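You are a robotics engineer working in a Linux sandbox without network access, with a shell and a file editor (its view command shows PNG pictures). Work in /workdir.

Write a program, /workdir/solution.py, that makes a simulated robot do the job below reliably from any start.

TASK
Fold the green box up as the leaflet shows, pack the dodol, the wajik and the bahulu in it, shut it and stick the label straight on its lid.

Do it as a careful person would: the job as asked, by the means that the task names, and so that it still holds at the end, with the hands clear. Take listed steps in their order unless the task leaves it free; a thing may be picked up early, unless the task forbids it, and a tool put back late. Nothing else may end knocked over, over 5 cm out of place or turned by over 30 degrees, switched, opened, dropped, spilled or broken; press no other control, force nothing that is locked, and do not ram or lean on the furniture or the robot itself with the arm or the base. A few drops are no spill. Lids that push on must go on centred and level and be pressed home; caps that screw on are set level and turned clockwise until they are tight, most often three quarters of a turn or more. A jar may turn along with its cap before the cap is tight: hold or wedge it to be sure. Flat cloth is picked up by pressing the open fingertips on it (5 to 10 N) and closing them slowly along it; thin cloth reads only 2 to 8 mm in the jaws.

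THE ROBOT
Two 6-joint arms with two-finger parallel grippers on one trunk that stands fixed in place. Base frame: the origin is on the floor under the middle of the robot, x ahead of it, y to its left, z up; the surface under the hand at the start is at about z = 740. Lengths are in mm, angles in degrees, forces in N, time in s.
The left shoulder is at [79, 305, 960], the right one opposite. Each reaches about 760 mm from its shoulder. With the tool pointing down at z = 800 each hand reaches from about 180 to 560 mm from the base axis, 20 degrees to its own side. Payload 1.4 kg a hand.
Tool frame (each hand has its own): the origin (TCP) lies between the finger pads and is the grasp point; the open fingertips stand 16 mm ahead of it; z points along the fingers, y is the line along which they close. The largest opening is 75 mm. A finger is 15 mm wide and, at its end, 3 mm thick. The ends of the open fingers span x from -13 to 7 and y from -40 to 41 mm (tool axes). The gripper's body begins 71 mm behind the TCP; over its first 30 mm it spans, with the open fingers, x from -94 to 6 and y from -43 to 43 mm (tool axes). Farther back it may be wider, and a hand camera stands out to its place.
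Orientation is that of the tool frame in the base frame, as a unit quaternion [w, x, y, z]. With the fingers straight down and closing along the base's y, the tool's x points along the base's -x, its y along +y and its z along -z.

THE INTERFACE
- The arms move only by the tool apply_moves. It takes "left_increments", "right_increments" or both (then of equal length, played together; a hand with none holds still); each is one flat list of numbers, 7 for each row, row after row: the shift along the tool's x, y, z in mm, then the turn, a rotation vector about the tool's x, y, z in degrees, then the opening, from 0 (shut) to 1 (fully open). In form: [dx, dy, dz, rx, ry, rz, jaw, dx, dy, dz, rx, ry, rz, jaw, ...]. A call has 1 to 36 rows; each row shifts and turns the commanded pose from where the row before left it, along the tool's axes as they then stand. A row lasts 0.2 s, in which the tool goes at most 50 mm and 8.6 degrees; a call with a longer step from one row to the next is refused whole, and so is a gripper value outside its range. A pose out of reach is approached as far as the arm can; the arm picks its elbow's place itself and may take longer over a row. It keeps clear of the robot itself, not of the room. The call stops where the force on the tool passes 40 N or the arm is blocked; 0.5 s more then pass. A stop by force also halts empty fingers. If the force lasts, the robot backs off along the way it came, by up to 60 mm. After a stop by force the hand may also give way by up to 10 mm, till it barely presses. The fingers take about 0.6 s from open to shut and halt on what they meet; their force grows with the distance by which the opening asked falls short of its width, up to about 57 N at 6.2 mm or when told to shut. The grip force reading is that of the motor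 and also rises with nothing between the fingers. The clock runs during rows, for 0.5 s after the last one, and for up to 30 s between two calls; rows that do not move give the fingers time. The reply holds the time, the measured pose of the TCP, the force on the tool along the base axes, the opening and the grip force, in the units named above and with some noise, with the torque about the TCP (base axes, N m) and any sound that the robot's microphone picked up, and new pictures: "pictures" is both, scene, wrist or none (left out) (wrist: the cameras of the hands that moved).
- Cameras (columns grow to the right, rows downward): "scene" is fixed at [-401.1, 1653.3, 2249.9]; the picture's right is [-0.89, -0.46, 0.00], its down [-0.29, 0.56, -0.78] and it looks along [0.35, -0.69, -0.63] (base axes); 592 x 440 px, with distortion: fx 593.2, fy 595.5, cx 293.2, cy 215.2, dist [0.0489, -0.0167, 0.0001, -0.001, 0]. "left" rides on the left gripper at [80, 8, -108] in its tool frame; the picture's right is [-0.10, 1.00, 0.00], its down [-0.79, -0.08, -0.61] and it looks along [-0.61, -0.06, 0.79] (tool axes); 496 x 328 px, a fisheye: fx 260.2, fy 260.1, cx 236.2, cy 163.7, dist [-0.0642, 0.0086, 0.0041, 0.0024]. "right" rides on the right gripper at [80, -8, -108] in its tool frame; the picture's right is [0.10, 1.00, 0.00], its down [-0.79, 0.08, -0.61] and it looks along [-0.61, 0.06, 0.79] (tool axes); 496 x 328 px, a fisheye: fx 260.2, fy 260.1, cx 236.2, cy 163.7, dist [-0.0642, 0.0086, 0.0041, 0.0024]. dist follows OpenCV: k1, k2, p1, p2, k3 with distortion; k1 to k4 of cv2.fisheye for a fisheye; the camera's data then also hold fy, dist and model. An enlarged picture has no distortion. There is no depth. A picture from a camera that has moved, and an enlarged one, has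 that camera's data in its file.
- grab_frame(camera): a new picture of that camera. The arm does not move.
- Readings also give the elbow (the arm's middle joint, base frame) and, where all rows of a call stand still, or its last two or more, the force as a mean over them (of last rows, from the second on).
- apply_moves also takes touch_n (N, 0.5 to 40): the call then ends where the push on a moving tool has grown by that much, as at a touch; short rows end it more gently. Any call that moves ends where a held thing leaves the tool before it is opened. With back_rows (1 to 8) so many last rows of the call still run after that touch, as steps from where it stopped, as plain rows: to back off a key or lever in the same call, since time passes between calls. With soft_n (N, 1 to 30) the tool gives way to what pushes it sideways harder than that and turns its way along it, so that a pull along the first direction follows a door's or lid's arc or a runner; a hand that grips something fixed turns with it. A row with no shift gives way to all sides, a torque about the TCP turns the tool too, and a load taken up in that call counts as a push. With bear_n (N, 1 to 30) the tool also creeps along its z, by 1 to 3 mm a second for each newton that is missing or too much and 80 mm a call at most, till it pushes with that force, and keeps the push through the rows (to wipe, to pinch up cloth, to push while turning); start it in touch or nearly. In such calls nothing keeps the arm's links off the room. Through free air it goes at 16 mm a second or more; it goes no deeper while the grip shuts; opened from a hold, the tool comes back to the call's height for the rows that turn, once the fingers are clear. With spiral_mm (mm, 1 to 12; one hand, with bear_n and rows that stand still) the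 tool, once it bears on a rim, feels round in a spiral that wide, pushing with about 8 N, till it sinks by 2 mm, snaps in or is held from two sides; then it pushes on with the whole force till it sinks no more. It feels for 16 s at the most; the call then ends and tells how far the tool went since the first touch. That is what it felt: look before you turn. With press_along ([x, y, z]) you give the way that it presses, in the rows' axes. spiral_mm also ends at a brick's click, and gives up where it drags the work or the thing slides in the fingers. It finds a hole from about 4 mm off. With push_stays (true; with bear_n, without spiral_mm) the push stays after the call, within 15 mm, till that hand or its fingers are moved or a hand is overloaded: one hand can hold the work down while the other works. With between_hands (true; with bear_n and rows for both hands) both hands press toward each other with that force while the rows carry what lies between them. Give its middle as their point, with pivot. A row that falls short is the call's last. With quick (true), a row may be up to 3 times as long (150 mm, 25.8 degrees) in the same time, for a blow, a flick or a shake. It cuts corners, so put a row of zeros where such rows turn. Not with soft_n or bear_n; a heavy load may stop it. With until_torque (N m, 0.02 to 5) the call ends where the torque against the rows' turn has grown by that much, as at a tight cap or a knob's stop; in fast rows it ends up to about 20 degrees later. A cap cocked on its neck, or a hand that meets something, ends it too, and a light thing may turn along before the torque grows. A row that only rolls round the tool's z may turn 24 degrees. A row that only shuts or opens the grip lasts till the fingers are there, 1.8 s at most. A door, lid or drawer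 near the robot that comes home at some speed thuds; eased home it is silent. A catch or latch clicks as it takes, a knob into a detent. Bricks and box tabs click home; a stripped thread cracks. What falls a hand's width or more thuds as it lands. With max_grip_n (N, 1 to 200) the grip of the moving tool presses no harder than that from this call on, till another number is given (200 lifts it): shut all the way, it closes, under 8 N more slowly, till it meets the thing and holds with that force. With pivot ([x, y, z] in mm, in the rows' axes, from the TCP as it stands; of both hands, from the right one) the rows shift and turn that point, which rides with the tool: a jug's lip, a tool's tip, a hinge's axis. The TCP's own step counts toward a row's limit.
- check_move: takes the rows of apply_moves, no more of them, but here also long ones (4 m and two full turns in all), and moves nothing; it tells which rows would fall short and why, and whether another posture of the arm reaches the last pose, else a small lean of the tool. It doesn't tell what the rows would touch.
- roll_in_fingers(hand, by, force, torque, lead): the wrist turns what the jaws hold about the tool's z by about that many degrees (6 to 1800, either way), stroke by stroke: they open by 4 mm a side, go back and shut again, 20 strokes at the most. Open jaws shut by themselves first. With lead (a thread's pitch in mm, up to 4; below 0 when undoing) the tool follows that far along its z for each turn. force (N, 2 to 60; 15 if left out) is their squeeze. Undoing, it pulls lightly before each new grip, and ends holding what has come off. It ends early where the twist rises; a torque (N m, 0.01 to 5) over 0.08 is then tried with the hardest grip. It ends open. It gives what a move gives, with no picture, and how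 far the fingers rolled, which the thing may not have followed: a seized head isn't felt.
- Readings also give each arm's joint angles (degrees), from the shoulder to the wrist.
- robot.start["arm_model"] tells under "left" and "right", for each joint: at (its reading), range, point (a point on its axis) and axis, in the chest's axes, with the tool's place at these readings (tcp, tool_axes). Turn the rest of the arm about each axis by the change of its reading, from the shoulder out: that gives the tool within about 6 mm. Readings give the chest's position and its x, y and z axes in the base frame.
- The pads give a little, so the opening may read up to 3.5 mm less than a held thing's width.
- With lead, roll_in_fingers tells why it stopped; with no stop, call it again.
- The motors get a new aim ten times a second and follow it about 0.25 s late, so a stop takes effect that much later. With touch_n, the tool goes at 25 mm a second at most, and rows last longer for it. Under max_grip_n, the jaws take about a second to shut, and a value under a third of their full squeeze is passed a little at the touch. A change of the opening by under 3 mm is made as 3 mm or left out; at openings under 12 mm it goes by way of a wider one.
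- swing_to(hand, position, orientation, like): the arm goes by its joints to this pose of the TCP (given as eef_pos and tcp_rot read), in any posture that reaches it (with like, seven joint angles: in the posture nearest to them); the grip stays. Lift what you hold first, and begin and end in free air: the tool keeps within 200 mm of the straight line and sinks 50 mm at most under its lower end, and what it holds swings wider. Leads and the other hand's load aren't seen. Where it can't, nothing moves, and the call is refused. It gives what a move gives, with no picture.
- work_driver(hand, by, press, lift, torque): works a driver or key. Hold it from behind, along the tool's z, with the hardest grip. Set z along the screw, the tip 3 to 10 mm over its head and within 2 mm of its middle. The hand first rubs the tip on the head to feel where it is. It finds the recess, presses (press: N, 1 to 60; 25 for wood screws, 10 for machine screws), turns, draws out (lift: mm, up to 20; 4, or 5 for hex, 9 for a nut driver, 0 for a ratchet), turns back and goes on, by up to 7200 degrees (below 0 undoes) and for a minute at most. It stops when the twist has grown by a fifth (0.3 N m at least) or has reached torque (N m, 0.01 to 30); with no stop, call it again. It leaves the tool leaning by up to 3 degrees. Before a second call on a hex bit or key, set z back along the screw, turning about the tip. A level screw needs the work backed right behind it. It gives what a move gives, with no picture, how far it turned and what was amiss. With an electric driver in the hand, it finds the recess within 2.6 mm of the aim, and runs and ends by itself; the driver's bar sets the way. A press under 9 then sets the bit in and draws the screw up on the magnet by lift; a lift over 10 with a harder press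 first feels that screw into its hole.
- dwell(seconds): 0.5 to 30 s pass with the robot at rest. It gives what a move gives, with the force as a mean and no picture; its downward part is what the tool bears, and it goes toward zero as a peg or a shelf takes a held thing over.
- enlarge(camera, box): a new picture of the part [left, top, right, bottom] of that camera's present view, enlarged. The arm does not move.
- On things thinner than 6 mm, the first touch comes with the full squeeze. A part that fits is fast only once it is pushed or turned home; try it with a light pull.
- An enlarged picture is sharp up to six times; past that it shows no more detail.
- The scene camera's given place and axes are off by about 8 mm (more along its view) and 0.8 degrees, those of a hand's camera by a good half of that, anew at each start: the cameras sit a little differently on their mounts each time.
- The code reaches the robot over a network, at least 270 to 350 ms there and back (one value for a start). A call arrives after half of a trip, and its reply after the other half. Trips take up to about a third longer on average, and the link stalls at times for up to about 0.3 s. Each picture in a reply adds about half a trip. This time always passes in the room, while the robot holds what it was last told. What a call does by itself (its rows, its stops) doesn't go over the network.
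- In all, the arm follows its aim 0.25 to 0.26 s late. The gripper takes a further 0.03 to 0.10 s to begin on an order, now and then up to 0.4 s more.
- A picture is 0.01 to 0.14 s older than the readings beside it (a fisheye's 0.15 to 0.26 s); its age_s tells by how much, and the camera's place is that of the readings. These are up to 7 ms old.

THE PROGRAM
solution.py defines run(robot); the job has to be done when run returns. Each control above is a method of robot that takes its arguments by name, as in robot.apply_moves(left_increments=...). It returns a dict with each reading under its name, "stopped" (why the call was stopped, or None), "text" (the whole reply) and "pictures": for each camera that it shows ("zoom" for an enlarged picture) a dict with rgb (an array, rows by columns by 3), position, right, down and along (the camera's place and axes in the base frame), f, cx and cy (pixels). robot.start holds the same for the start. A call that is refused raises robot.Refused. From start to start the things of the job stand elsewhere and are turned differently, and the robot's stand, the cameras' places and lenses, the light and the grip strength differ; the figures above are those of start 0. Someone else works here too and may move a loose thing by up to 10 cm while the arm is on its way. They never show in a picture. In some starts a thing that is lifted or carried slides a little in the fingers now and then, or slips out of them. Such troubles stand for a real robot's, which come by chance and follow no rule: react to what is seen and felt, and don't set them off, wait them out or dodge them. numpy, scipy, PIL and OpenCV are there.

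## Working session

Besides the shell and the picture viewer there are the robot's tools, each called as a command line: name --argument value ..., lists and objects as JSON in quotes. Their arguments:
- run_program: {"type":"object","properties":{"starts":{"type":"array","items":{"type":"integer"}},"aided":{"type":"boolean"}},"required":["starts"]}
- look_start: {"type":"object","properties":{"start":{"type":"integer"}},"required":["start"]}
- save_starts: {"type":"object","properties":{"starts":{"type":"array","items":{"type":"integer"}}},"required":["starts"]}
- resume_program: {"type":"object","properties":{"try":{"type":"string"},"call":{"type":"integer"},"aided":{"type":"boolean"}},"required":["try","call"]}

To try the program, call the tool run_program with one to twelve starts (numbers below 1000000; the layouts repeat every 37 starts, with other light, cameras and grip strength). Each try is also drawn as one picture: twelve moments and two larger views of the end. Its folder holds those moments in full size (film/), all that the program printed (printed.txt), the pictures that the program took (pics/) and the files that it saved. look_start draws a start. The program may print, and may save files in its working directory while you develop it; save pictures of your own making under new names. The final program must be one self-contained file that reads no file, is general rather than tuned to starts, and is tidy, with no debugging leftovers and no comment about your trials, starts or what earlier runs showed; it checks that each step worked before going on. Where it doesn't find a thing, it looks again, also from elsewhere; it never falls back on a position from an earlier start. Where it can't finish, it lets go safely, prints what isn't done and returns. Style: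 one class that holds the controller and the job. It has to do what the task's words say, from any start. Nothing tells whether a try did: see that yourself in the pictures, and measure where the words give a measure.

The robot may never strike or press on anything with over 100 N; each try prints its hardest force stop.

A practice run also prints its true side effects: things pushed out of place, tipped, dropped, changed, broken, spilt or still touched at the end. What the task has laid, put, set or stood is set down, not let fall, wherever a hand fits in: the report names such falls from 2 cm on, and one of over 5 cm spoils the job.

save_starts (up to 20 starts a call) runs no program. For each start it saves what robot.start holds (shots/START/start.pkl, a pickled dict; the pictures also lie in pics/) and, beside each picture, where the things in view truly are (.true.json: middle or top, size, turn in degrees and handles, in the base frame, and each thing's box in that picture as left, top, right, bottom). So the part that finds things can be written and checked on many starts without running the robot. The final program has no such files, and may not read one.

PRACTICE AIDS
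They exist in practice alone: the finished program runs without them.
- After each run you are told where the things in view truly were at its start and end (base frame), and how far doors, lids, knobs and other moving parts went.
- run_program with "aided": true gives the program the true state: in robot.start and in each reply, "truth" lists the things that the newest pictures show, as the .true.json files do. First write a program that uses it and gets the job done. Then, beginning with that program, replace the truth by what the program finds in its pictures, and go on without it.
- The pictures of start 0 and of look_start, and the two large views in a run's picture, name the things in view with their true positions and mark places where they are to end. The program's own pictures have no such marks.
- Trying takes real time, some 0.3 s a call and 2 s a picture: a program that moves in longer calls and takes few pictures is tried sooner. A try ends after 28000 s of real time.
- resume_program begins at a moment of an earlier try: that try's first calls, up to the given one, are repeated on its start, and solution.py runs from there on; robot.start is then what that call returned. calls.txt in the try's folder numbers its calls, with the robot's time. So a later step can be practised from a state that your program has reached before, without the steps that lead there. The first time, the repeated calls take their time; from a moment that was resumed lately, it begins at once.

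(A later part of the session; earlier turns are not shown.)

View /workdir/v/f.png

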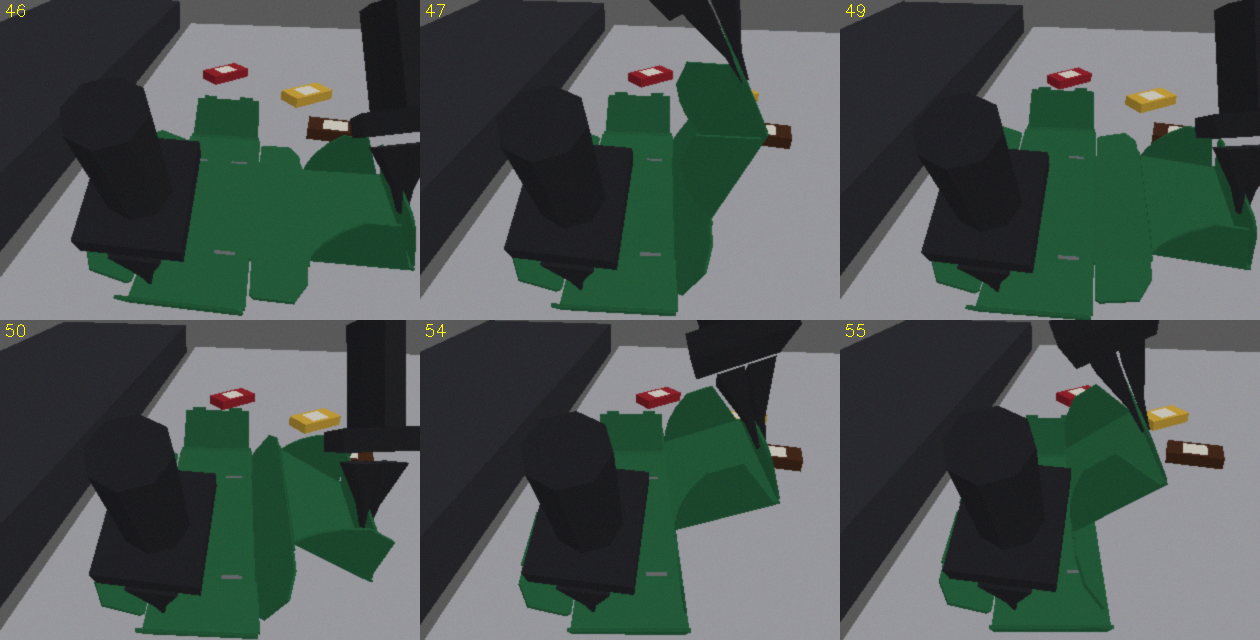

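```bash
cd /workdir && python3 - <<'E'
s=open('src/30_plan.py').read()
a=s.index('    def holders(self, step):'); b=s.index('    def variants(')
s=s[:a]+'''    def holders(self, step):
        """The ways in which two fingertips can press the box to the table while a step is done."""
        if step.holders is None:
            spots = [(x, y, 2 * HALF_CARD) for x in (-135, -100, -60, -30, 0, 30, 60, 100, 135) for y in (-36, -16, 16, 36)]
            spots += [(-SIDE[h] * 95, y, WALL + 2 * HALF_CARD) for h in HANDS for y in (-14, 6)
                      if self.flap_angle(h + " inner") > 165 and h + " outer" not in step.touch]
            spot, roll, tilt = choices(range(len(spots)), range(0, 360, 30), (0, 14, -14, 27, -27))
            places, at = np.array(spots)[spot], np.sign(tilt)[:, None] * X * -6.3
            goals, on_top = placed(spin(Z, roll) @ spin(Y, 180 - tilt), places, at), places[:, 2] > WALL
            span = abs(goals[:, :2, 1]) * HOLD_JAW / 2
            left, right = (86 if any(h + " outer" in slabs for slabs in step.slabs) else 155 for h in HANDS)
            good = np.where(on_top, span[:, 0] < 1, ((places[:, :2] - span > (-left, -47)) & (places[:, :2] + span < (right, 47))).all(1))
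            goals, at, on_top, tilt = goals[good], at[good], on_top[good], tilt[good]
            slabs = {(name, slab[0].round().tobytes()): slab for s in step.slabs[::2] for name, slab in s.items()}
            gaps = self.gap(self.hand_balls("left", shift(Z * 12 * on_top[:, None]) @ goals, HOLD_JAW), slabs)
            good = gaps > 2
            costs = abs(tilt) / 5 * (1 + 2 * on_top) + 4 * on_top + abs(goals[:, 1, 3]) / 14 - np.minimum(gaps, 8)
            step.holders = SimpleNamespace(
                variety=8, touch=(), goals=np.stack([shift(0, 0, 35) @ goals, goals], 1)[good],
                slabs=[step.slabs[0], slabs], jaws=np.full(2, HOLD_JAW), forces=np.array([0 * Z, -HOLD * Z]),
                at=np.stack([at, at], 1)[good], gaps=dict.fromkeys(HANDS, gaps[good]), costs=dict.fromkeys(HANDS, costs[good]))
        return step.holders

'''+s[b:]
s=s.replace("def variants(self, step, h, place, margin, count, away=None):","def variants(self, step, h, place, margin, count, bias=None):")
s=s.replace('''        if away is not None:
            ranks -= np.minimum(norm(carry(place @ step.goals[index, 1], (-30, 0, -110)) - away), 300) / 6
''','''        if bias is not None:
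            ranks += bias[index]
''')
a=s.index('                middle = np.mean([job.body'); b=s.index('                found = [job for job in found if self.apart')
s=s[:a]+'''                spots = self.holders(step).goals[:, 1]
                twists = np.array([abs(np.cross(step.goals[job.index, :, :3, 3] - spots[:, None, :3, 3], step.forces)[..., 2]).max(1)
                                   for job in found]) / 45
                middle = np.mean([job.body[:, 1, len(self.fingers):len(self.hand)] for job in found], (0, 1, 2))
                away = np.minimum(norm(carry(place @ spots, (-30, 0, -130)) - middle), 260)
                holders = [holder for bias in (twists.min(0) - away / 8, -away / 4)
                           for holder in self.variants(step.holders, OTHER[h], place, margin, 24, bias)[:24]]
                if not holders:
                    continue
                bodies = np.array([holder.body[1] for holder in holders])[:, None]
                for job, twist in zip(found, twists):
                    gaps = self.apart(job.body[::3], bodies).min(1)
                    costs = (np.array([holder.cost + twist[holder.index] for holder in holders])
                             - np.minimum(gaps, 15) + 199 * (gaps < margin))
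                    job.holder, job.cost = holders[costs.argmin()], job.cost + costs.min()
'''+s[b:]
s=s.replace("self.travel(holder.hand, above, 0)","self.travel(holder.hand, above, HOLD_JAW)")
open('src/30_plan.py','w').write(s)
s=open('src/01_const.py').read()
s=s.replace("HOLD, LEVER_PRESS, PINCH_PRESS = 25.0, 19.0, 7.5","HOLD, LEVER_PRESS, PINCH_PRESS, HOLD_JAW = 22.0, 19.0, 7.5, 54.0")
open('src/01_const.py','w').write(s)
E
python3 - <<'E'
import os; os.chdir('/workdir')
s=open('maps2.py').read()
s=s.replace("(lambda j:j.hand[0] if j else '.')","(lambda j:'.' if not j else j.hand[0] if not j.holder else str(min(9,int(abs(np.cross(j.step.goals[j.index,:,:3,3]-j.step.holders.goals[j.holder.index,1,:3,3],j.step.forces)[:,2]).max()/200))))")
open('maps2.py','w').write(s)
E
(python3 maps2.py back,pw,pf,fe,be,raise,raise2,roll,roll2 0 > /tmp/a.txt &  python3 maps2.py back,pw,pf,fe,be,raise,raise2,roll,roll2 -90 > /tmp/b.txt; wait); cat /tmp/a.txt /tmp/b.txt
```

```text
y=0       back       pw        pf        fe        be      raise     raise2     roll     roll2  
400    ......... 3333333.. ......... ..111111. .....11.. .000000.. .0.000... .0000000. .0000000.
360    ......... 333333333 ......... ....1111. ....1211. .0.000... ...000.0. ..0.00000 ..0.0000.
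320    ......... 3333333.3 ......... ....1111. .....11.. ....0.... ....00... ......... .....0...
280    ......... 333333333 ......... ......... ......... ......... ......... ......... .........
240    ......... 33333333. ......... ......... ......... ......... ......... ......... .........
y=-90     back       pw        pf        fe        be      raise     raise2     roll     roll2  
400    ......... 34333333. ......... .21111112 ....121.. .000000.. ...000... .0000000. ..000000.
360    ......... 33333333. ......... ....1111. ...11111. ..0000.00 ...0000.. ....00000 ....000..
320    ......... 333333333 ......... ....1211. ....211.. ...00.... ...0000.. ......... .....00..
280    ......... 333333333 ......... ......... ......... ....0.... ....0.... ......... .........
240    ......... 333333.43 ......... ......... ......... ......... ......... ......... .........
```

```bash
cd /workdir && python3 - <<'E'
s=open('src/30_plan.py').read()
a=s.index('    def holders(self, step):'); b=s.index('    def variants(')
s=s[:a]+'''    def holders(self, step):
        """The ways in which fingertips, shut or spread, can press the box to the table while a step is done."""
        if step.holders is None:
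            spots = [(x, y, 2 * HALF_CARD) for x in (-135, -100, -60, -30, 0, 30, 60, 100, 135) for y in (-40, -18, 18, 40)]
            spots += [(-SIDE[h] * 95, y, WALL + 2 * HALF_CARD) for h in HANDS for y in (-14, 6)
                      if self.flap_angle(h + " inner") > 165 and h + " outer" not in step.touch]
            grips = [(0, 0, 54), (0, 14, 54), (0, -14, 54), (0, 27, 54), (0, -27, 54), (0, 0, 0)]
            grips += [(tilt * sin(way), tilt * cos(way), 0) for tilt in (14, 28) for way in range(0, 360, 45)]
            spot, roll, grip = choices(range(len(spots)), range(0, 360, 30), range(len(grips)))
            places, tilts, jaws = np.array(spots)[spot], np.array(grips)[grip] * (1, 1, 0), np.array(grips)[grip, 2]
            at = np.c_[-6.3 * np.sign(tilts[:, 1].round()), 2.7 * np.sign(tilts[:, 0].round()), 0 * jaws]
            goals, on_top = placed(spin(Z, roll) @ spin(Y, 180) @ spin(tilts, -1.0), places, at), places[:, 2] > WALL
            span = abs(goals[:, :2, 1]) * jaws[:, None] / 2
            left, right = (86 if any(h + " outer" in slabs for slabs in step.slabs) else 155 for h in HANDS)
            good = np.where(on_top, span[:, 0] < 1, ((places[:, :2] - span > (-left, -47)) & (places[:, :2] + span < (right, 47))).all(1))
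            gaps = np.where(good, 99.0, 0)
            slabs = {(name, slab[0].round().tobytes()): slab for s in step.slabs[::2] for name, slab in s.items()}
            for key in list(slabs)[::-1]:
                k = np.flatnonzero(gaps > 2)
                balls = self.hand_balls("left", shift(Z * 12 * on_top[k, None]) @ goals[k], jaws[k])
                gaps[k] = np.minimum(gaps[k], self.gap(balls, {key: slabs[key]}))
            good = gaps > 2
            costs = norm(tilts) / 5 * (1 + 2 * on_top) + 4 * on_top + abs(places[:, 1]) / 14 - np.minimum(gaps, 8)
            step.holders = SimpleNamespace(
                variety=8, touch=(), goals=np.stack([shift(0, 0, 35) @ goals, goals], 1)[good],
                slabs=[step.slabs[0], slabs], jaws=np.c_[jaws, jaws][good], forces=np.array([0 * Z, -HOLD * Z]),
                at=np.stack([at, at], 1)[good], gaps=dict.fromkeys(HANDS, gaps[good]), costs=dict.fromkeys(HANDS, costs[good]))
        return step.holders

'''+s[b:]
s=s.replace('''jaws=np.array([way["jaw"] for way in ways], float),''','''jaws=np.tile([float(way["jaw"]) for way in ways], (len(costs), 1)),''')
s=s.replace("s.goals[:, k], s.jaws[k])","s.goals[:, k], s.jaws[:, k])").replace("len(step.jaws)","len(step.forces)")
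s=s.replace("body = self.body(h, q[part], step.jaws, push)","body = self.body(h, q[part], step.jaws[index[part]], push)")
s=s.replace("job.step.goals[job.index, 0], job.step.jaws[0], job.body)","job.step.goals[job.index, 0], job.step.jaws[job.index, 0], job.body)")
s=s.replace("self.travel(holder.hand, above, HOLD_JAW)","self.travel(holder.hand, above, holder.step.jaws[holder.index, 0])")
s=s.replace('''                                   for job in found]) / 45
''','''                                   for job in found])
                twists = np.maximum(twists - 8 * step.holders.jaws[:, 0], 0) / 45 + twists / 200
''')
open('src/30_plan.py','w').write(s)
s=open('src/01_const.py').read()
s=s.replace("HOLD, LEVER_PRESS, PINCH_PRESS, HOLD_JAW = 22.0, 19.0, 7.5, 54.0","HOLD, LEVER_PRESS, PINCH_PRESS = 22.0, 19.0, 7.5")
open('src/01_const.py','w').write(s)
s=open('diag.py').read()
s=s.replace("s.jaws[k]","s.jaws[v,k]")
open('diag.py','w').write(s)
E
(time python3 maps2.py back,pw,pf,fe,be,raise,raise2,roll,roll2 0 > /tmp/a.txt &  python3 maps2.py back,pw,pf,fe,be,raise,raise2,roll,roll2 -90 > /tmp/b.txt; wait); cat /tmp/a.txt /tmp/b.txt; python3 diag.py back "[(300,0,-90),(320,0,-70)]"
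```

```text
y=0       back       pw        pf        fe        be      raise     raise2     roll     roll2  
400    ......... 3333333.. .7777777. 322111123 3...22133 000000000 ..0000000 .0000000. .00.0000.
360    ......... 33333334. ..77777.. ...211111 ...22211. .0.000000 ...00000. ..0.00000 ..0.00000
320    ..66666.. 333333333 ......... ....1122. ....211.. ....0000. ....0000. .....000. .....000.
280    ..56665.. 333333334 ......... .....3... .....1.2. ....000.. ....000.. ......0.. ......0..
240    .676.676. 333333333 ......... ......... ......... .....1... ......... ......... .........
y=-90     back       pw        pf        fe        be      raise     raise2     roll     roll2  
400    ......... 3433333.. .77777737 321111111 ...222133 000000000 ..0000000 .0000000. .0000000.
360    .....5... 333333333 ..87777.. ...211111 ...22211. ..000000. ...00000. ....0000. ....000..
320    ....67... 333333333 3........ ....11221 ....211.. ...00000. ...0000.. .....000. .....000.
280    .66657... 333333333 ......... .....1... .....111. ....000.. ....0.0.. ......0.. ......0..
240    .665778.. 333333334 ......... ......... ......... .....1... ......... ......... .........
back 26
   v 4 along [-4.7 -0.  -8.8] x [ 8.8 -0.  -4.7] [('lid', (21, 14)), ('tuck', (39, 1)), ('right wing', (41, 14))]
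   v 9 along [ 4.7 -0.  -8.8] x [-8.8 -0.  -4.7] [('lid', (21, 14)), ('left wing', (37, 14)), ('tuck', (39, 1))]
   v 14 along [-4.7 -0.  -8.8] x [ 8.8 -0.  -4.7] [('lid', (21, 14)), ('right wing', (31, 14)), ('tuck', (39, 1))]
   v 19 along [ 4.7 -0.  -8.8] x [-8.8 -0.  -4.7] [('lid', (21, 14)), ('left wing', (23, 14)), ('tuck', (33, 7))]
  place (300, 0, -90)
   left gap ok 24 reach 1 best spare 17 room 1 holders 630 55 apart 105.70657300592558
   right gap ok 24 reach 1 best spare 17 room 1 holders 630 53 apart 105.78396299185806
  place (320, 0, -70)
   left gap ok 24 reach 5 best spare 46 room 5 holders 630 83 apart 121.16247487815036
   right gap ok 24 reach 0 best spare -95 room 0 holders 630 124 apart None
real	2m1.398s
user	1m56.981s
sys	0m1.120s
```

```bash
cd /workdir && cat > t5.py <<'E'
from maps import *
np.set_printoptions(precision=1, suppress=True, linewidth=200)
for front in (20,85):
  setA(**dict(pre3,front=front)); s=J['back'][1]()[0]; H=P.holders(s); near=abs(H.goals[:,1,0,3])<70
  print('front',front,'near',near.sum(),'2pt',(near&(H.jaws[:,0]>0)).sum())
  for pl in ((300,0,-90),(320,0,-70),(340,0,-65)):
    place=planar(*pl); V=P.variants(s,'left',place,3,24)
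    q,sp=P.motor_angles('right',place@H.goals); ok=near&(sp.min(1)>3.5)
    W=P.variants(H,'right',place,3,400,np.where(near,0,999)); W=[w for w in W if near[w.index]]
    print(pl,'jobs',len(V),'reach',ok.sum(),'room',len(W))
    if V and W:
        G=np.array([[P.apart(j.body[:,None],w.body).min() for w in W] for j in V]).max(0)
        for i in np.argsort(-G)[:3]: g=H.goals[W[i].index,1]; print('    ',G[i].round(),g[:3,3],g[:3,2]*10,g[:3,0]*10,H.jaws[W[i].index,0])
E
python3 t5.py
```

```text
front 20 near 386 2pt 29
(300, 0, -90) jobs 1 reach 220 room 32
     -41.0 [ -4.8 -20.8   0. ] [ 4.1  2.3 -8.8] [7.6 4.4 4.7] 0.0
     -52.0 [  5.6 -18.    0. ] [-4.7  0.  -8.8] [ 8.8 -0.  -4.7] 0.0
     -55.0 [ 25.2 -20.8   0. ] [ 4.1  2.3 -8.8] [7.6 4.4 4.7] 0.0
(320, 0, -70) jobs 5 reach 207 room 41
     -32.0 [  5.6 -40.    0. ] [-4.7  0.  -8.8] [ 8.8 -0.  -4.7] 0.0
     -34.0 [ 54.2 -20.2   0. ] [ 3.3  3.3 -8.8] [ 9.4 -0.6  3.3] 0.0
     -36.0 [  3.9 -22.8   0. ] [-1.2  4.5 -8.8] [ 8.4 -4.2 -3.3] 0.0
(340, 0, -65) jobs 4 reach 195 room 69
     15.0 [ 65.8 -42.2   0. ] [-3.3  3.3 -8.8] [ 9.4  0.6 -3.3] 0.0
     9.0 [ 36.1 -39.    0. ] [-4.5  1.2 -8.8] [ 7.9  5.2 -3.3] 0.0
     -21.0 [ 35.8 -20.2   0. ] [-3.3  3.3 -8.8] [ 9.4  0.6 -3.3] 0.0
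front 85 near 34 2pt 3
(300, 0, -90) jobs 1 reach 24 room 9
     -52.0 [  5.6 -18.    0. ] [-4.7  0.  -8.8] [ 8.8 -0.  -4.7] 0.0
     -55.0 [ 36.1 -18.    1.5] [-2.4  0.  -9.7] [ 9.7 -0.  -2.4] 0.0
     -59.0 [ 35.3 -21.1   1.5] [-2.1  1.2 -9.7] [ 8.4 -4.9 -2.4] 0.0
(320, 0, -70) jobs 5 reach 27 room 7
     -57.0 [ 35.3 -21.1   1.5] [-2.1  1.2 -9.7] [ 8.4 -4.9 -2.4] 0.0
     -57.0 [  3.1 -23.3   1.5] [-1.2  2.1 -9.7] [ 4.9 -8.4 -2.4] 0.0
     -60.0 [  5.3 -21.1   1.5] [-2.1  1.2 -9.7] [ 8.4 -4.9 -2.4] 0.0
(340, 0, -65) jobs 4 reach 30 room 8
     -51.0 [ 35.3 -21.1   1.5] [-2.1  1.2 -9.7] [ 8.4 -4.9 -2.4] 0.0
     -57.0 [ 30.  -24.1   1.5] [ 0.   2.4 -9.7] [-0.  -9.7 -2.4] 0.0
     -57.0 [ 30.  -24.1   1.5] [ 0.   2.4 -9.7] [-0.  -9.7 -2.4] 54.0
```

```bash
cd /workdir && python3 - <<'E'
s=open('src/10_arm.py').read()
s=s.replace('''        q = self.solve(a, self.read_pose(h))[0]
        return q - GIVE * self.torques(a, q, a.force, a.contact)
''','''        return self.solve(a, self.read_pose(h))[0] - GIVE * a.push
''')
s=s.replace("a.force, a.contact, a.sense = np.zeros(3), np.zeros(3), np.zeros(6)","a.effort, a.push, a.sense = np.zeros(7), np.zeros(6), np.zeros(6)")
a=s.index('    def expand('); b=s.index('    def send(')
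s=s[:a]+'''    def expand(self, h, ways, step):
        """Rows (pose, effort, jaw) that lead the hand through the waypoints. An effort is force, at and twist."""
        a = self.arms[h]
        goal, effort, jaw, rows = a.goal, a.effort, a.jaw, []
        for way in ways if isinstance(ways, list) else [ways]:
            way = way if isinstance(way, dict) else to(way)
            end = goal if way["goal"] is None else way["goal"]
            end_effort = np.r_[way.get("force", effort[:3]), way.get("at", effort[3:6]),
                               way.get("twist", 0 if "force" in way else effort[6])]
            turn, line = six(inv(goal) @ end)[:3], end[:3, 3] - goal[:3, 3]
            if abs(way.get("jaw", jaw) - jaw) >= 3 or way.get("jaw") in (0, OPEN):
                jaw = way["jaw"]
            n = max(way.get("rows", 1), int(np.ceil(max(norm(line) / way.get("step", step), norm(turn) / 7.5) - 1e-6)))
            for t in np.arange(1, n + 1) / n:
                rows.append((pose(goal[:3, :3] @ spin(turn, t), goal[:3, 3] + line * t), effort + (end_effort - effort) * t, jaw))
            goal, effort = end, end_effort
        return rows

    def move(self, plans, step=30, **options):
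        """Leads one hand or both through their waypoints, allowing for friction and for the soft joints."""
        plans = {h: self.expand(h, ways, step) for h, ways in plans.items()}
        solved = {}
        for h, rows in plans.items():
            a = self.arms[h]
            goals, efforts, _ = map(np.array, zip(*rows))
            q, spare = self.motor_angles(h, goals)
            if spare.min() < -1.5:
                raise Snag(f"the {h} hand can't reach there")
            solved[h] = q, self.torques(a, q, efforts[:, :3], efforts[:, 3:6]) + self.chain(a, q)[2][..., 2] * efforts[:, 6:] / 1000
        orders = {}
        for h, (q, pushes) in solved.items():
            a, orders[h] = self.arms[h], []
            for angles, a.push, (a.goal, a.effort, a.jaw) in zip(q, pushes, plans[h]):
                a.q, a.sense = angles, np.clip(a.sense + (angles - a.q) / 0.25, -1, 1)
                orders[h].append(self.order(a))
        self.send(orders, **options)

    @staticmethod
    def order(a):
        """The joint angles and the opening that an arm has to be told."""
        return a.q + DEAD_BAND * a.sense + a.push * (SOFTNESS + GIVE), a.jaw

    def settle(self, *hands, times=2, within=1.0):
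        """Nudges the joints that friction has left off their aim."""
        for _ in range(times):
            orders = {}
            for h in hands:
                a = self.arms[h]
                if norm(a.goal[:3, 3] - self.where(h)[:3, 3]) < within:
                    continue
                off = a.q - self.joints(h)
                further = np.where(off * a.sense > 0, a.sense + off / DEAD_BAND, np.sign(off))
                a.sense = np.where(abs(off) > (0.08, 0.08, 0.08, 0.2, 0.2, 0.3), further, a.sense)
                orders[h] = [self.order(a)]
            if orders:
                self.send(orders)

    def lack(self, h):
        """By what share the force that the hand meets is greater than the force allowed for."""
        a = self.arms[h]
        give = a.push * (SOFTNESS + GIVE) / DEAD_BAND
        return give @ ((a.q - self.joints(h)) / DEAD_BAND) / (give @ give + 1)

'''+s[b:]
open('src/10_arm.py','w').write(s)
s=open('src/15_room.py').read()
s=s.replace("self.body(h, a.q, a.jaw, self.torques(a, a.q, a.force, a.contact))","self.body(h, a.q, a.jaw, a.push)")
s=s.replace('''        orders = []
        for q in path:
            a.sense, a.q = np.clip(a.sense + (q - a.q) / 0.25, -1, 1), q
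            orders.append((q + DEAD_BAND * a.sense, jaw))
        a.goal, a.jaw, a.force = goal, jaw, np.zeros(3)
''','''        a.goal, a.jaw, a.effort, a.push, orders = goal, jaw, np.zeros(7), np.zeros(6), []
        for q in path:
            a.q, a.sense = q, np.clip(a.sense + (q - a.q) / 0.25, -1, 1)
            orders.append(self.order(a))
''')
open('src/15_room.py','w').write(s)
s=open('src/30_plan.py').read()
a=s.index('    def play('); b=s.index('    def end(')
s=s[:a]+'''    def play(self, job, phase, scale=1.0, **options):
        """Does one phase of a step. The holder pushes back, and a pinching hand keeps the box from turning about it."""
        ways = [dict(way, goal=job.place @ way["goal"][job.index] @ job.slip, force=job.place[:3, :3] @ way["force"] * scale,
                     at=np.broadcast_to(way["at"], (len(way["goal"]), 3))[job.index]) for way in job.step.phases[phase]]
        plans = {job.hand: ways}
        if job.holder:
            spot = self.arms[job.holder.hand].goal[:3, 3]
            for way in ways if "pinch" in job.step.phases else ():
                way["twist"] = 0.75 * np.cross(spot - way["goal"][:3, 3], way["force"])[2]
            plans[job.holder.hand] = [to(force=-HOLD * Z - row[1][:3] * (0.4, 0.4, 0)) for row in self.expand(job.hand, ways, 14)]
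        self.move(plans, 14, **options)

    def bend(self, job, *phases, seconds=0):
        """Plays phases that bend creases, learns how stiff these are, and holds the last bend."""
        scale = 1.0
        for phase in phases:
            self.play(job, phase, scale)
            scale, before = np.clip(scale * (1 + 0.8 * self.lack(job.hand)), 0.6, 1.7), scale
        effort = self.arms[job.hand].effort * scale / before
        self.move({job.hand: to(force=effort[:3], twist=effort[6], rows=2)})
        if seconds:
            self.wait(seconds)
        return scale

'''+s[b:]
open('src/30_plan.py','w').write(s)
s=open('src/40_fold.py').read()
s=s.replace('(0, 25, -25), (0, 14, -14, 28, -28), angles','(0, 28, -28, 52, -52), (0, 14, -14, 28, -28), angles')
s=s.replace('''self.flap_steps("front", 13) +''','''self.flap_steps("front", 79, 150, WALL_TIME) +''').replace('''self.flap_steps("front", 79, 150, 24)''','''self.flap_steps("front", 79, 150, WALL_TIME)''')
open('src/40_fold.py','w').write(s)
s=open('ex/dev.py').read()
s=s.replace("force=s.arms[h].force, contact=s.arms[h].contact, ","")
open('ex/dev.py','w').write(s)
s=open('sim/go.py').read()
s=s.replace("pre3 = dict(pre2, front=20)","pre3 = dict(pre2, front=84)")
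open('sim/go.py','w').write(s)
s=open('maps.py').read()
s=s.replace("pre3=dict(pre2,front=20)","pre3=dict(pre2,front=84)")
open('maps.py','w').write(s)
E
grep -n "\.force\b\|\.contact" src/*.py | grep -v forces
cat > ck.sh <<'E'
#!/bin/bash
# fresh ck0 for some starts
cd /workdir; cp solution.py /tmp/keep.py; echo "STEPS = 1
def experiment(p, first=0): start_up(p); checkpoint(p, 0)" >> solution.py
for n in "$@"; do python3 sim/go.py $n & [ $(jobs -r | wc -l) -ge 2 ] && wait -n; done; wait; cp /tmp/keep.py solution.py
E
chmod +x ck.sh; ./mk.sh x2; ./ck.sh 9 26;  TAG=a python3 sim/go.py 9 0 pre3 "(310,0,-90)" 1 & TAG=a python3 sim/go.py 26 0 pre3 "(320,30,-70)" 1; wait; for n in 9 26; do cat sim/out/run_start${n}_a/out.txt | sed -E 's/ (fw|liw|llw|low|lwt|riw|rlw|rwt|rfe|rbe|lbe|lfe)=[-0-9.]+//g' | cut -c1-220; done
```

```text
9 robot 90 s; real 16 s; calls 38
26 robot 91 s; real 17 s; calls 38
9 robot 170 s; real 16 s; calls 60
26 robot 174 s; real 16 s; calls 71
  look left [41] hits 161 0.76 misfit 1 place [315.3  12.2 -90.2] NEW  0.1s
steps 0 1.1s ['back wall', 'back wall', 'back wall', 'back wall']
=== back wall by left t=95.4 cost -27 along [ 4.7 -0.  -8.8] box [315.3  12.2 -90.2] 
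  look left [43] hits 212 0.61 misfit 2 place [315.3  11.7 -90.4]   0.2s
[46] pinch x1.00 t=109.8 | l tip[-18.8 221.8  33.1] err[ 2.3 -0.4  2.1] F[ 6.3 18.4  0. ] w2.7 | r tip[135.9 -19.9   3.7] err[ 0.9 -1.9  0.7] F[ 1.   0.  28.6] w0 B311,0,741,-90,0 tf=90.0
[47] lift x1.00 t=113.7 | l tip[-17.3 102.3 185.6] err[ 1.3 -0.5  0. ] F[ 3.6  7.8 -0.7] w2.4 | r tip[136.9 -20.1   3.8] err[ 1.9 -2.1  0.8] F[ 1.9 -0.8 28.9] w0 B305,-1,744,-88,2 bw=60.6 l=8.7 row=1.5 tf=45.5
[49] down x1.00 t=122.3 | l tip[-22.  213.8  36.2] err[-3.2  1.4  0.4] F[-10.6 -23.8   0. ] w2.6 | r tip[135.9 -20.4   3.7] err[ 0.9 -2.4  0.7] F[ 1.1 -2.9 28.8] w0 B305,0,745,-89,2 bw=18.7 l=-29.5 row=1.7 tf=94.8
[50] buckle x1.07 t=124.1 | l tip[-22.5 168.1  37.9] err[-3.5  6.1 -1.1] F[ 3.5 23.9 -1.3] w3.9 | r tip[135.5 -20.8   3.7] err[ 0.5 -2.8  0.7] F[ 1.7 -4.7 28.7] w0 B302,1,746,-88,3 bw=60.6 l=-92.8 row=2.6 tf=113.0
[53] first x1.00 t=135.5 | l tip[-27.4 147.9  97.4] err[-8.6  1.1 -5.4] F[ 2.3 19.2  2.2] w5.1 | r tip[135.8 -22.6   3.7] err[ 0.8 -4.6  0.7] F[ 1.  -4.  28.5] w0 B288,0,741,-84,0 bw=74.7 l=-75.9 tf=93.6
[54] second x1.06 t=137.3 | l tip[-23.6 107.6 133.4] err[-4.8  3.8 -4. ] F[ 3.5 17.4  5.7] w5.1 | r tip[135.7 -22.6   3.7] err[ 0.7 -4.6  0.7] F[ 1.3 -3.9 28.3] w0 B288,0,741,-84,0 bw=100.5 l=-81.8 tf=83.3
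[55] third x1.12 t=138.9 | l tip[-19.7  69.7 148.2] err[-0.8  6.5 -0.7] F[ 4.9 16.8  8.6] w4.9 | r tip[135.7 -22.5   3.7] err[ 0.7 -4.5  0.7] F[ 1.4 -3.9 28. ] w0 B287,0,741,-84,0 bw=121.4 l=-87.8 tf=75.5
[58] leave x1.20 t=168.1 | l tip[-17.2 137.1 197.6] err[ 1.3 -1.   1.2] F[-1.6 -0.5 -3.6] w34.0 | r tip[134.9 -22.2   3.7] err[-0.1 -4.2  0.7] F[ 0.7 -0.3 28.5] w0 B286,1,741,-85,0 bw=71.0 l=-43.0 tf=88.1
  look left [60] hits 163 0.58 misfit 1 place [291.3  11.7 -85.2] NEW back=72(71)~1.6 lid=-44(-43)~2.2 1.5s
  look left [41] hits 256 0.90 misfit 1 place [314.6  28.5 -71.5] NEW  0.1s
steps 0 1.1s ['back wall', 'back wall', 'back wall', 'back wall']
=== back wall by left t=98.1 cost -28 along [  0.  -0. -10.] box [314.6  28.5 -71.5] 
  look left [43] hits 227 0.63 misfit 5 place [317.1  26.7 -71.3]   0.2s
[46] pinch x1.00 t=112.8 | l tip[-23.1 221.   28.3] err[ 3.6 -1.4  0.9] F[18.  17.7 -1.3] w2.8 | r tip[136.1 -24.3   4. ] err[-1.2 -5.   1.6] F[ 0.7  0.5 27.7] w0 B320,30,741,-70,0 tf=89.7
[47] lift x1.00 t=116.6 | l tip[-19.4 104.3 182.1] err[3.4 0.  0.2] F[ 7.9  6.  -0.6] w2.6 | r tip[136.5 -25.8   4.1] err[-0.7 -6.5  1.7] F[ 0.9 -1.3 26.9] w0 B317,29,744,-69,2 bw=60.9 l=9.3 row=1.3 tf=45.4
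[49] down x1.00 t=125.2 | l tip[-23.6 210.8  32.5] err[-0.5 -0.4  1. ] F[-26.6 -18.9   2.5] w2.6 | r tip[137.4 -30.7   4.1] err[  0.1 -11.4   1.8] F[ 1.3 -2.3 27.9] w0 B313,26,746,-69,3 bw=17.7 l=-28.6 row=2.4 tf=94.8
   STOPPED force
SNAG the arm stopped: force
SNAG the left hand has no free way
  look left [58] NONE 0.5s
  look left [60] NONE 0.5s
  look right [63] NONE 0.5s
  look left [66] NONE 0.5s
  look left [68] NONE 0.5s
  look right [71] NONE 0.5s
```

```bash
cd /workdir && python3 - <<'E'
s=open('src/40_fold.py').read()
a=s.index('    def back_step('); b=s.index('    def stand_up')
s=s[:a]+'''    def back_step(self, low, high, last):
        """A hand takes the tuck, and by it bends the back wall up, the lid away from the tray and the tuck in.

        low, high, last: how steeply the tuck stands near the table, above the tray, and while it is bent.
        """
        rests = {name: self.angles[name] for name in ("back", "lid", "tuck")}
        here = np.array([rests["back"], rests["lid"], low])

        def angles(back, lid, slope):
            return {"back": back, "lid": lid, "tuck": slope - back - lid}

        def through(*stops, seconds=0):
            nonlocal here
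            stops = np.array([here, *stops])
            here = stops[-1]
            ways = [self.linked("tuck", grip, angles(*stop), rests) for a, b in zip(stops, stops[1:])
                    for stop in np.linspace(a, b, 2 + int(norm(b - a) / 26))[1:]]
            rests.update({name: self.set_by(rest, angles(*here)[name], seconds) for name, rest in rests.items()})
            return ways

        ways, grip, costs = self.pinch_ways("tuck", (0, 28, -28, 52, -52), (0, 14, -14, 28, -28), angles(*here)["tuck"], 30)
        middle = (low + high) / 2
        phases = dict(lift=through((55, 12, middle), (108, 20, high), seconds=LIFT_TIME) if here[0] < 45 else [])
        phases["buckle"] = through((52, 0, middle), (45, -35, low)) if here[1] > -15 else []
        phases["buckle"] += through((62, -88, low), seconds=LIFT_TIME) if here[1] > -35 else []
        phases.update(first=through((100, -58, middle)), second=through((126, -60, high)),
                      third=through((148, -68, high), seconds=WALL_TIME),
                      lean=through((105, -70, middle), (84, -115, last), seconds=FLAP_TIME))
        after = dict(rests)
        leave = through((after["back"], after["lid"], np.clip(sum(after.values()), 75, 110)))
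        step = self.step("back wall", self.swing_back, costs + (120 - last) / 3, ("tuck",), True, above=ways[:1], pinch=ways[1:],
                         **phases, leave=leave + self.letting_go("tuck", grip, angles(*here)))
        step.after, step.disturbs = after, self.ears("back")
        return step

    def swing_back(self, job):
        self.begin(job)
        self.pinch(job)
        for phase in filter(job.step.phases.get, ("lift", "buckle")):
            self.play(job, phase)
            self.wait(LIFT_TIME)
        scale = self.bend(job, "first", "second", "third", seconds=WALL_TIME)
        self.play(job, "lean", scale)
        self.wait(FLAP_TIME)
        self.play(job, "leave", scale)
        self.end(job)

'''+s[b:]
s=s.replace('''self.flap_steps("tuck", 84, 155, 14)''','''self.flap_steps("tuck", 13)''').replace('82, 152, 14)','82, 152, FLAP_TIME)')
s=s.replace("steps = [(0, self.back_step, pitch, follow) for pitch, follow in ((0, 0.35), (12, 0.25), (-14, 0.45), (21, 0.1))]","steps = [(0, self.back_step, *slopes) for slopes in BACK_SLOPES]")
open('src/40_fold.py','w').write(s)
s=open('src/01_const.py').read()
s=s.replace("LIFT_TIME, BUCKLE_TIME, WALL_TIME = 4, 8, 24","LIFT_TIME, FLAP_TIME, WALL_TIME = 4, 14, 24\nBACK_SLOPES = ((90, 118, 116), (102, 112, 110), (75, 100, 100), (90, 106, 104))")
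open('src/01_const.py','w').write(s)
s=open('src/10_arm.py').read()
s=s.replace("(0.95 - inner) * 200","(0.89 - inner) * 150")
open('src/10_arm.py','w').write(s)
s=open('sim/go.py').read()
s=s.replace("pre2 = dict(pre, wing=88, tuck=88)","pre2 = dict(pre, wing=88, tuck=19)").replace("back=84, lid=-60)","back=84, lid=-60, tuck=78)")
open('sim/go.py','w').write(s)
s=open('maps.py').read()
s=s.replace("pre2=dict(pre,wing=88,tuck=88)","pre2=dict(pre,wing=88,tuck=19)").replace("back=86,lid=-56,","back=86,lid=-60,tuck=78,").replace("((0, 0.35), (-14, 0.45), (12, 0.25), (21, 0.1))","BACK_SLOPES")
open('maps.py','w').write(s)
E
cat > sh.sh <<'E'
#!/bin/bash
# detailed log without the flaps that don't matter: sh.sh run "keep1|keep2"
sed -E "s/ ($2)=/ @\1=/g; s/ [a-z]+=[-0-9.]+( |$)/ /g; s/ [a-z]+=[-0-9.]+( |$)/ /g; s/ [a-z]+=[-0-9.]+( |$)/ /g; s/@//g; s/ +/ /g" $1/out.txt | cut -c1-${3:-230}
E
chmod +x sh.sh; ./mk.sh x2; TAG=a python3 sim/go.py 9 0 pre3 "(300,0,-90)" 1 & TAG=a python3 sim/go.py 26 0 pre3 "(320,30,-70)" 1; wait; for n in 9 26; do ./sh.sh sim/out/run_start${n}_a "bw|l|tf"; done; python3 maps2.py back,ff 0 & python3 maps2.py back,ff 90; wait
```

```text
9 robot 109 s; real 8 s; calls 47
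   SIM t=91.5 call 39: right out of reach 9.9
26 robot 227 s; real 27 s; calls 74
 look left [41] hits 147 0.78 misfit 0 place [305.4 11.7 -90.4] NEW 0.1s
steps 0 1.2s ['back wall', 'back wall', 'back wall', 'back wall']
=== slide by front by right cost -33 along [ 0. 0. -10.] box [305.4 11.7 -90.4] to [285.4 11.7 -90.4]
 look right [43] hits 146 0.76 misfit 1 place [305. 11.7 -90.5] 0.1s
[44] pinch x1.00 | r tip[-45.6 -53.7 39.9] err[-0.6 0.4 1.3] F[ 8.8 -4.7 1. ] w1.9 B301,-1,744,-89,1 rlw=88.0 tf=18.7
[46] leave x1.00 | r tip[-46.6 -55.5 96.1] err[-1.6 -1.4 1.1] F[ 0.6 -1.1 -3.4] w34.0 B285,7,741,-91,0 tf=18.8
 look right [47] hits 183 0.77 misfit 0 place [289.6 18.3 -91.2] NEW front=81(84)~0.5 lw=85(88)~0.8 0.2s
 look left [41] hits 224 0.93 misfit 0 place [315.5 27.8 -71.3] NEW 0.1s
steps 0 1.2s ['back wall', 'back wall', 'back wall', 'back wall']
=== back wall by left cost -43 along [ 4.7 -0. -8.8] box [315.5 27.8 -71.3] 
 look left [43] hits 224 0.72 misfit 2 place [316.9 26. -71.2] 0.1s
[46] pinch x1.00 | l tip[ 8. 221. 46.2] err[ 1.7 -1.1 3.7] F[ 6.7 10.4 7.5] w2.6 | r tip[133. -29.4 4.9] err[-1.2 -4.7 3.4] F[ 1. -0.1 29.9] w0 B319,30,741,-70,0 tf=89.8
[47] lift x1.00 | l tip[ 13. -57.8 180.8] err[ 4.8 -6.3 -3.6] F[-1.1 4.2 3.4] w2.6 | r tip[132.4 -34. 4.6] err[-1.7 -9.3 3.1] F[ 1.8 -1.1 29.4] w0 B311,29,744,-68,1 bw=99.1 l=35.7 tf=-18.8
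[49] buckle x1.00 | l tip[ 13.6 196.3 109. ] err[ 5.6 -4.7 -0.6] F[-5.2 -3.8 4.7] w2.6 | r tip[132.3 -42.5 4.4] err[ -1.9 -17.9 2.9] F[ 2.1 -1.9 30.9] w0 B306,26,741,-72,0 bw=15.4 l=8.7 tf=65.6
[51] first x1.00 | l tip[ 11.5 107.1 176.3] err[ 3.3 -2.3 -1.5] F[ 7.9 10.8 9.7] w2.5 | r tip[131.7 -43.8 4.4] err[ -2.5 -19.2 2.9] F[ 2. -1.8 30.9] w0 B305,26,741,-72,0 bw=25.4 l=51.5 tf=27.7
[52] second x0.97 | l tip[ 9.1 29. 177.4] err[ 0.9 -8.9 -11. ] F[9.9 4. 8.7] w2.5 | r tip[131.5 -44.1 4.4] err[ -2.7 -19.5 3. ] F[ 2.6 -0.8 29.8] w0 B305,26,741,-72,0 bw=35.6 l=77.2 tf=3.6
[53] third x0.88 | l tip[ 7.5 -18.4 161.9] err[ -0.7 -15.4 -16.4] F[9.5 0.2 6.5] w1.8 | r tip[131.3 -44.3 4.4] err[ -2.9 -19.7 2.9] F[ 1.9 0.4 30.5] w0 B305,26,741,-72,0 bw=52.6 l=86.8 tf=-26.7
[56] lean x0.64 | l tip[ 14.3 164.6 83.4] err[ 6.3 34.7 32.2] F[-2.3 8.2 13.4] w2.6 | r tip[128.4 -48.8 4.2] err[ -5.8 -24.2 2.7] F[ 2. -1.6 30.6] w0 B304,28,741,-73,0 l=30.5 tf=96.8
[58] leave x0.64 | l tip[ 8.3 127.9 201. ] err[0.1 0.6 1.4] F[-0.4 1.4 -3.5] w34.0 | r tip[129.1 -54.2 4. ] err[ -5.1 -29.6 2.6] F[ 2.2 0.2 31. ] w0 B296,24,741,-71,0 bw=0.9 l=47.5 tf=54.8
 look left [61] NONE 1.1s
 look left [63] hits 232 0.57 misfit 1 place [292.6 20.6 -72.2] NEW back=-1(1)~2.4 lid=-3(47)~4.1 tuck=19(55)~11.3 1.2s
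 look right [66] NONE 1.1s
 look left [69] NONE 1.1s
 look left [71] hits 207 0.68 misfit 0 place [292.8 20.4 -72.2] back=1(1)~1.7 lid=19(47)~2.8 tuck=27(55)~8.5 0.4s
 look right [74] NONE 1.3s
y=90      back       ff   
400    .4....43. rrr..llll
360    .44..4334 rrrr.llll
320    .43..4334 rrrr.llll
280    .44444433 .......ll
240    .445.4443 ........l
y=0       back       ff   
400    444...444 rrrr.llll
360    443...344 rrrr.llll
320    4434.4344 rrrr.llll
280    434454435 rr.....ll
240    .444.444. .........
```

```bash
cd /workdir && python3 - <<'E'
s=open('sim/sim.py').read()
s=s.replace('impratio="{IMPRATIO}">','impratio="{IMPRATIO}" noslip_iterations="4">')
open('sim/sim.py','w').write(s)
s=open('src/40_fold.py').read()
a=s.index('        phases["buckle"] = through'); b=s.index('        phases.update(first=')
s=s[:a]+'''        straight = [(55, 5, middle), (20, -8, low), (24, -32, low)] * bool(here[1] > -15)
        phases["buckle"] = through(*straight, (62, -88, low), seconds=LIFT_TIME) if here[1] > -35 else []
'''+s[b:]
s=s.replace("through((55, 12, middle), (108, 20, high)","through((55, 8, middle), (106, 12, high)")
open('src/40_fold.py','w').write(s)
E
./mk.sh x2; ./ck.sh 9 26; TAG=a python3 sim/go.py 9 0 pre3 "(280,0,-90)" 1 & TAG=a python3 sim/go.py 26 0 pre3 "(320,30,-70)" 1; wait; for n in 9 26; do ./sh.sh sim/out/run_start${n}_a "bw|l|tf"; done
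```

```text
26 robot 91 s; real 28 s; calls 38
9 robot 94 s; real 29 s; calls 38
9 robot 121 s; real 8 s; calls 51
26 robot 197 s; real 25 s; calls 62
 look left [41] hits 154 0.84 misfit 0 place [286.2 10.7 -90.2] NEW 0.1s
steps 0 1.5s ['back wall', 'back wall', 'back wall', 'back wall']
=== back wall by left cost -26 along [ 4.7 0. -8.8] box [286.2 10.7 -90.2] 
 look left [43] hits 197 0.62 misfit 1 place [285.5 12.1 -90.3] 0.2s
 STOPPED force
SNAG the arm stopped: force
 look left [51] hits 225 0.65 misfit 1 place [285.9 13.1 -90.4] NEW back=0(-0)~1.5 lid=-0(-0)~2.0 tuck=19(19)~1.2 0.4s
 look left [41] hits 222 0.94 misfit 0 place [315.5 28.3 -71.3] NEW 0.1s
steps 0 1.5s ['back wall', 'back wall', 'back wall', 'back wall']
=== back wall by left cost -42 along [ 2.4 0. -9.7] box [315.5 28.3 -71.3] 
 look left [43] hits 184 0.69 misfit 2 place [316.8 26.9 -71.2] 0.2s
[46] pinch x1.00 | l tip[ 10.3 220.7 45.5] err[ 3.1 -1.3 4.2] F[10.5 13.1 7.9] w2.6 | r tip[136.4 -24.7 3.7] err[-0.9 -5.4 1.3] F[ 1. 1. 27.5] w0 B319,30,741,-70,0 tf=89.4
[47] lift x1.00 | l tip[ 13.1 -31.7 197.6] err[2.6 2.4 3.3] F[4.1 4.9 1.4] w2.6 | r tip[136. -27.4 3.7] err[-1.3 -8.1 1.4] F[ 1.2 -1.1 26.6] w0 B314,29,743,-69,1 bw=99.8 l=17.2 tf=2.2
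[49] buckle x1.00 | l tip[ 6.6 182.8 53.7] err[-3.7 6.2 -2.3] F[ 8.1 17. 1.2] w2.6 | r tip[135.5 -30.2 3.8] err[ -1.8 -10.9 1.4] F[ 1. -2.4 27.3] w0 B311,29,748,-69,4 bw=44.3 l=-68.9 tf=116.0
[51] first x1.00 | l tip[ 5. 114.7 178.5] err[-5.5 5.4 1.4] F[ 8.5 11.1 6.5] w2.6 | r tip[134.6 -29.2 3.8] err[-2.7 -9.9 1.5] F[ 0.7 -0. 27.1] w0 B306,29,746,-67,3 bw=84.1 l=-45.0 tf=66.6
[52] second x1.14 | l tip[ 3. 44.3 190.1] err[-7.5 6.5 2.4] F[ 6.8 6.8 10.6] w4.9 | r tip[134.2 -29. 3.8] err[-3.1 -9.7 1.5] F[ 1.2 0. 25.9] w0 B303,28,744,-66,1 bw=103.8 l=-44.0 tf=69.8
[53] third x1.29 | l tip[ -0.9 1.7 177. ] err[-11.4 4.7 -0.6] F[ 7. 4.2 13.9] w6.6 | r tip[133.4 -28.2 3.8] err[-3.9 -8.8 1.4] F[ 0.4 1.1 26.3] w0 B298,28,742,-64,0 bw=128.6 l=-63.1 tf=70.5
[56] lean x1.41 | l tip[-22.7 110.7 44.9] err[-33. -19.1 -5.7] F[-4.7 4. 18.6] w5.9 | r tip[132. -29.3 3.8] err[ -5.3 -10. 1.5] F[ 0.3 -1.5 26.4] w0 B290,27,744,-61,2 bw=68.6 l=-103.3 tf=153.1
[58] leave x1.41 | l tip[ 10.6 127.7 200.2] err[0.1 0.5 1.3] F[-1.1 0.9 -3.4] w34.0 | r tip[134.5 -30. 3.8] err[ -2.8 -10.7 1.5] F[ 1.2 2.6 26.5] w0 B304,29,741,-67,0 bw=75.7 l=-57.3 tf=88.0
 look left [62] hits 330 0.83 misfit 1 place [300. 25. -68.] NEW back=77(76)~0.7 lid=-58(-57)~1.2 tuck=85(88)~0.6 rw=85(88)~1.3 0.3s
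```

```bash
cd /workdir && python3 - <<'E'
s=open('src/40_fold.py').read()
a=s.index('        depth = min(depth, length * sin(min(rest, 90)) + 1)'); b=s.index('        return ways, inv(frame) @ ways[-1]["goal"]')
s=s[:a]+'''
        def at_edge(a, deep, jaw, clear=0, **more):
            edge = carry(self.folded(self.flap_at(name, a))[name], panel.hinge + panel.way * length + panel.axis * spot[:, None])
            at = np.c_[-6.3 * np.sign(lean), outward * (jaw / 2 - clear), 0 * lean]
            return to(placed(frame[:3, :3] @ turns, edge - frame[:3, :3] @ panel.way * deep, at), jaw=jaw,
                      angles=self.flap_at(name, a), **more)

        def tip_up(rest, before):
            deep = min(depth, length * sin(rest) + 1)
            span = lambda a: deep / np.tan(np.radians(a + 90 - angle))
            wide = min(span(rest) + 24, OPEN)
            ways = [at_edge(rest, before, wide, 7, force=0 * Z), at_edge(rest, deep, wide, 7)]
            ways += [at_edge(a, deep, min(span(a) + 4, wide - 6), -1.5, force=-PINCH_PRESS * Z, rows=2)
                     for a in np.linspace(rest, angle, 2 + int((angle - rest) / 11))[:-1]]
            ways.append(at_edge(angle, deep, 0, rows=3))
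            return ways + tip_up(self.set_by(rest, angle), 12) if deep < depth - 4 and before < 0 else ways

        if rest < angle - 22:
            ways = tip_up(rest, -22)
        else:
            slant = depth * np.tan(np.radians(min(rest - angle, 55)))
            ways = [at_edge(rest, deep, 36 + abs(slant), 18 + max(slant, 0)) for deep in (-22, depth)]
            ways.append(at_edge(angle, depth, 0, rows=3))
'''+s[b:]
s=s.replace('''angles(*here)["tuck"], 30)''','''angles(*here)["tuck"], 34)''').replace("angle=90.0, depth=26.0","angle=90.0, depth=30.0")
open('src/40_fold.py','w').write(s)
s=open('sim/sim.py').read()
s=s.replace("[s.force(h) for h in rows]; F = {h: s.felt(h) for h in rows}","T = {h: s.force(h) for h in rows}; F = {h: s.felt(h) for h in rows}\n            for h in rows:\n                if norm(F[h]) > 33: s.warn(f'{h} row {i} felt {F[h].round()} true {T[h].round()}') if norm(F[h] - T[h]) > 12 or norm(F[h]) > 40 else 0")
open('sim/sim.py','w').write(s)
E
./mk.sh x2; TAG=a python3 sim/go.py 9 0 pre3 "(280,0,-90)" 1 & TAG=a python3 sim/go.py 26 0 pre3 "(320,30,-70)" 1; wait; for n in 9 26; do ./sh.sh sim/out/run_start${n}_a "bw|l|tf"; done
```

```text
9 robot 121 s; real 9 s; calls 51
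26 robot 235 s; real 37 s; calls 76
 look left [41] hits 154 0.84 misfit 0 place [286.2 10.7 -90.2] NEW 0.1s
steps 0 1.6s ['back wall', 'back wall', 'back wall', 'back wall']
=== back wall by left cost -23 along [ 4.7 0. -8.8] box [286.2 10.7 -90.2] 
 look left [43] hits 197 0.62 misfit 1 place [285.5 12.1 -90.3] 0.2s
 SIM call 46: right row 0 felt [-2. -4. 41.] true [-2. -2. 34.] 0.0
 STOPPED force
SNAG the arm stopped: force
 look left [51] hits 225 0.65 misfit 1 place [285.9 13.1 -90.4] NEW back=0(-0)~1.5 lid=-0(-0)~2.0 tuck=19(19)~1.2 0.4s
 look left [41] hits 222 0.94 misfit 0 place [315.5 28.3 -71.3] NEW 0.1s
steps 0 1.7s ['back wall', 'back wall', 'back wall', 'back wall']
=== back wall by left cost -42 along [ 2.4 0. -9.7] box [315.5 28.3 -71.3] 
 look left [43] hits 184 0.69 misfit 2 place [316.8 26.9 -71.2] 0.2s
[47] pinch x1.00 | l tip[ 8.6 220.3 27.6] err[ 1.4 -1.7 0.7] F[11. 12.7 6.1] w2.7 | r tip[136.5 -25.4 3.8] err[-0.7 -6.1 1.4] F[ 0.9 0.4 26.7] w0 B319,30,741,-70,0 tf=89.3
[48] lift x1.00 | l tip[ 19.9 -22.2 189.2] err[11.1 3.9 10.8] F[4.2 2.8 2.1] w2.3 | r tip[136.7 -28.9 3.8] err[-0.6 -9.6 1.5] F[ 1.1 -0.4 27.1] w0 B304,25,747,-65,3 bw=85.0 l=33.1 tf=2.3
[50] buckle x1.00 | l tip[ 8.9 197.2 54.7] err[ 0.2 20.9 16.6] F[ 5.8 16.2 6.3] w4.5 | r tip[133.4 -29.1 3.9] err[-3.9 -9.8 1.6] F[ 0.9 -1.5 26.6] w0 B313,5,747,-62,3 rlw=88.0 tf=97.7
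[52] first x1.00 | l tip[ 4.2 101.4 150.5] err[ -4.7 -11.8 -9.1] F[11. 9. 3.8] w8.2 | r tip[131.9 -28. 3.9] err[-5.4 -8.6 1.5] F[ 1.1 -0.2 25.4] w0 B307,5,741,-59,0 bw=11.5 l=57.2 tf=58.5
[53] second x0.89 | l tip[ 21.9 40.3 163.3] err[13.1 -5.6 -8.6] F[13.2 5.5 3.5] w7.2 | r tip[135.2 -31.4 3.9] err[ -2.1 -12.1 1.5] F[ 1.3 -0.5 26.8] w0 B310,2,741,-62,0 bw=24.9 l=71.8 tf=43.9
[54] third x0.77 | l tip[ 31.7 7.5 162.1] err[22.9 2.5 0.3] F[14.9 4.2 4.3] w7.4 | r tip[137.5 -34. 3.9] err[ 0.2 -14.7 1.5] F[ 1.6 -0.5 27.4] w0 B313,0,741,-64,0 bw=35.0 l=77.4 tf=32.9
[57] lean x0.82 | l tip[ -6.2 160.9 48.1] err[-14.8 23.6 13.7] F[-3.3 7.8 11. ] w3.9 | r tip[131.8 -33.8 4. ] err[ -5.5 -14.5 1.7] F[ 0.9 -0.5 26.9] w0 B301,3,746,-59,3 l=1.2 tf=123.5
[59] leave x0.82 | l tip[ 9. 132.2 182.9] err[0.1 0.5 1.3] F[-1.9 1.3 -3.4] w34.0 | r tip[132. -33.5 4. ] err[ -5.3 -14.1 1.7] F[ 0.6 1.1 26.6] w0 B303,4,741,-60,0 bw=0.9 l=44.3 tf=71.0
 look left [63] hits 229 0.63 misfit 1 place [298.2 -0.2 -60.9] NEW back=3(1)~3.3 lid=13(44)~6.9 tuck=19(71)~12.0 0.5s
 look left [65] hits 238 0.61 misfit 0 place [298.4 -0.4 -60.8] back=1(1)~1.8 lid=-1(44)~3.4 tuck=19(71)~10.5 0.5s
 look right [68] hits 241 0.65 misfit 1 place [298.5 -0.1 -60.9] back=2(1)~1.7 lid=14(44)~2.6 tuck=22(71)~6.6 0.5s
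 look left [71] hits 260 0.60 misfit 1 place [298.6 -0. -60.9] back=2(1)~4.4 lid=1(44)~3.4 tuck=19(71)~12.0 1.6s
 look left [73] hits 229 0.57 misfit 0 place [298.6 -0.1 -60.9] back=-1(1)~2.3 lid=-15(44)~4.2 tuck=14(71)~11.5 1.7s
 look right [76] NONE 1.4s
```

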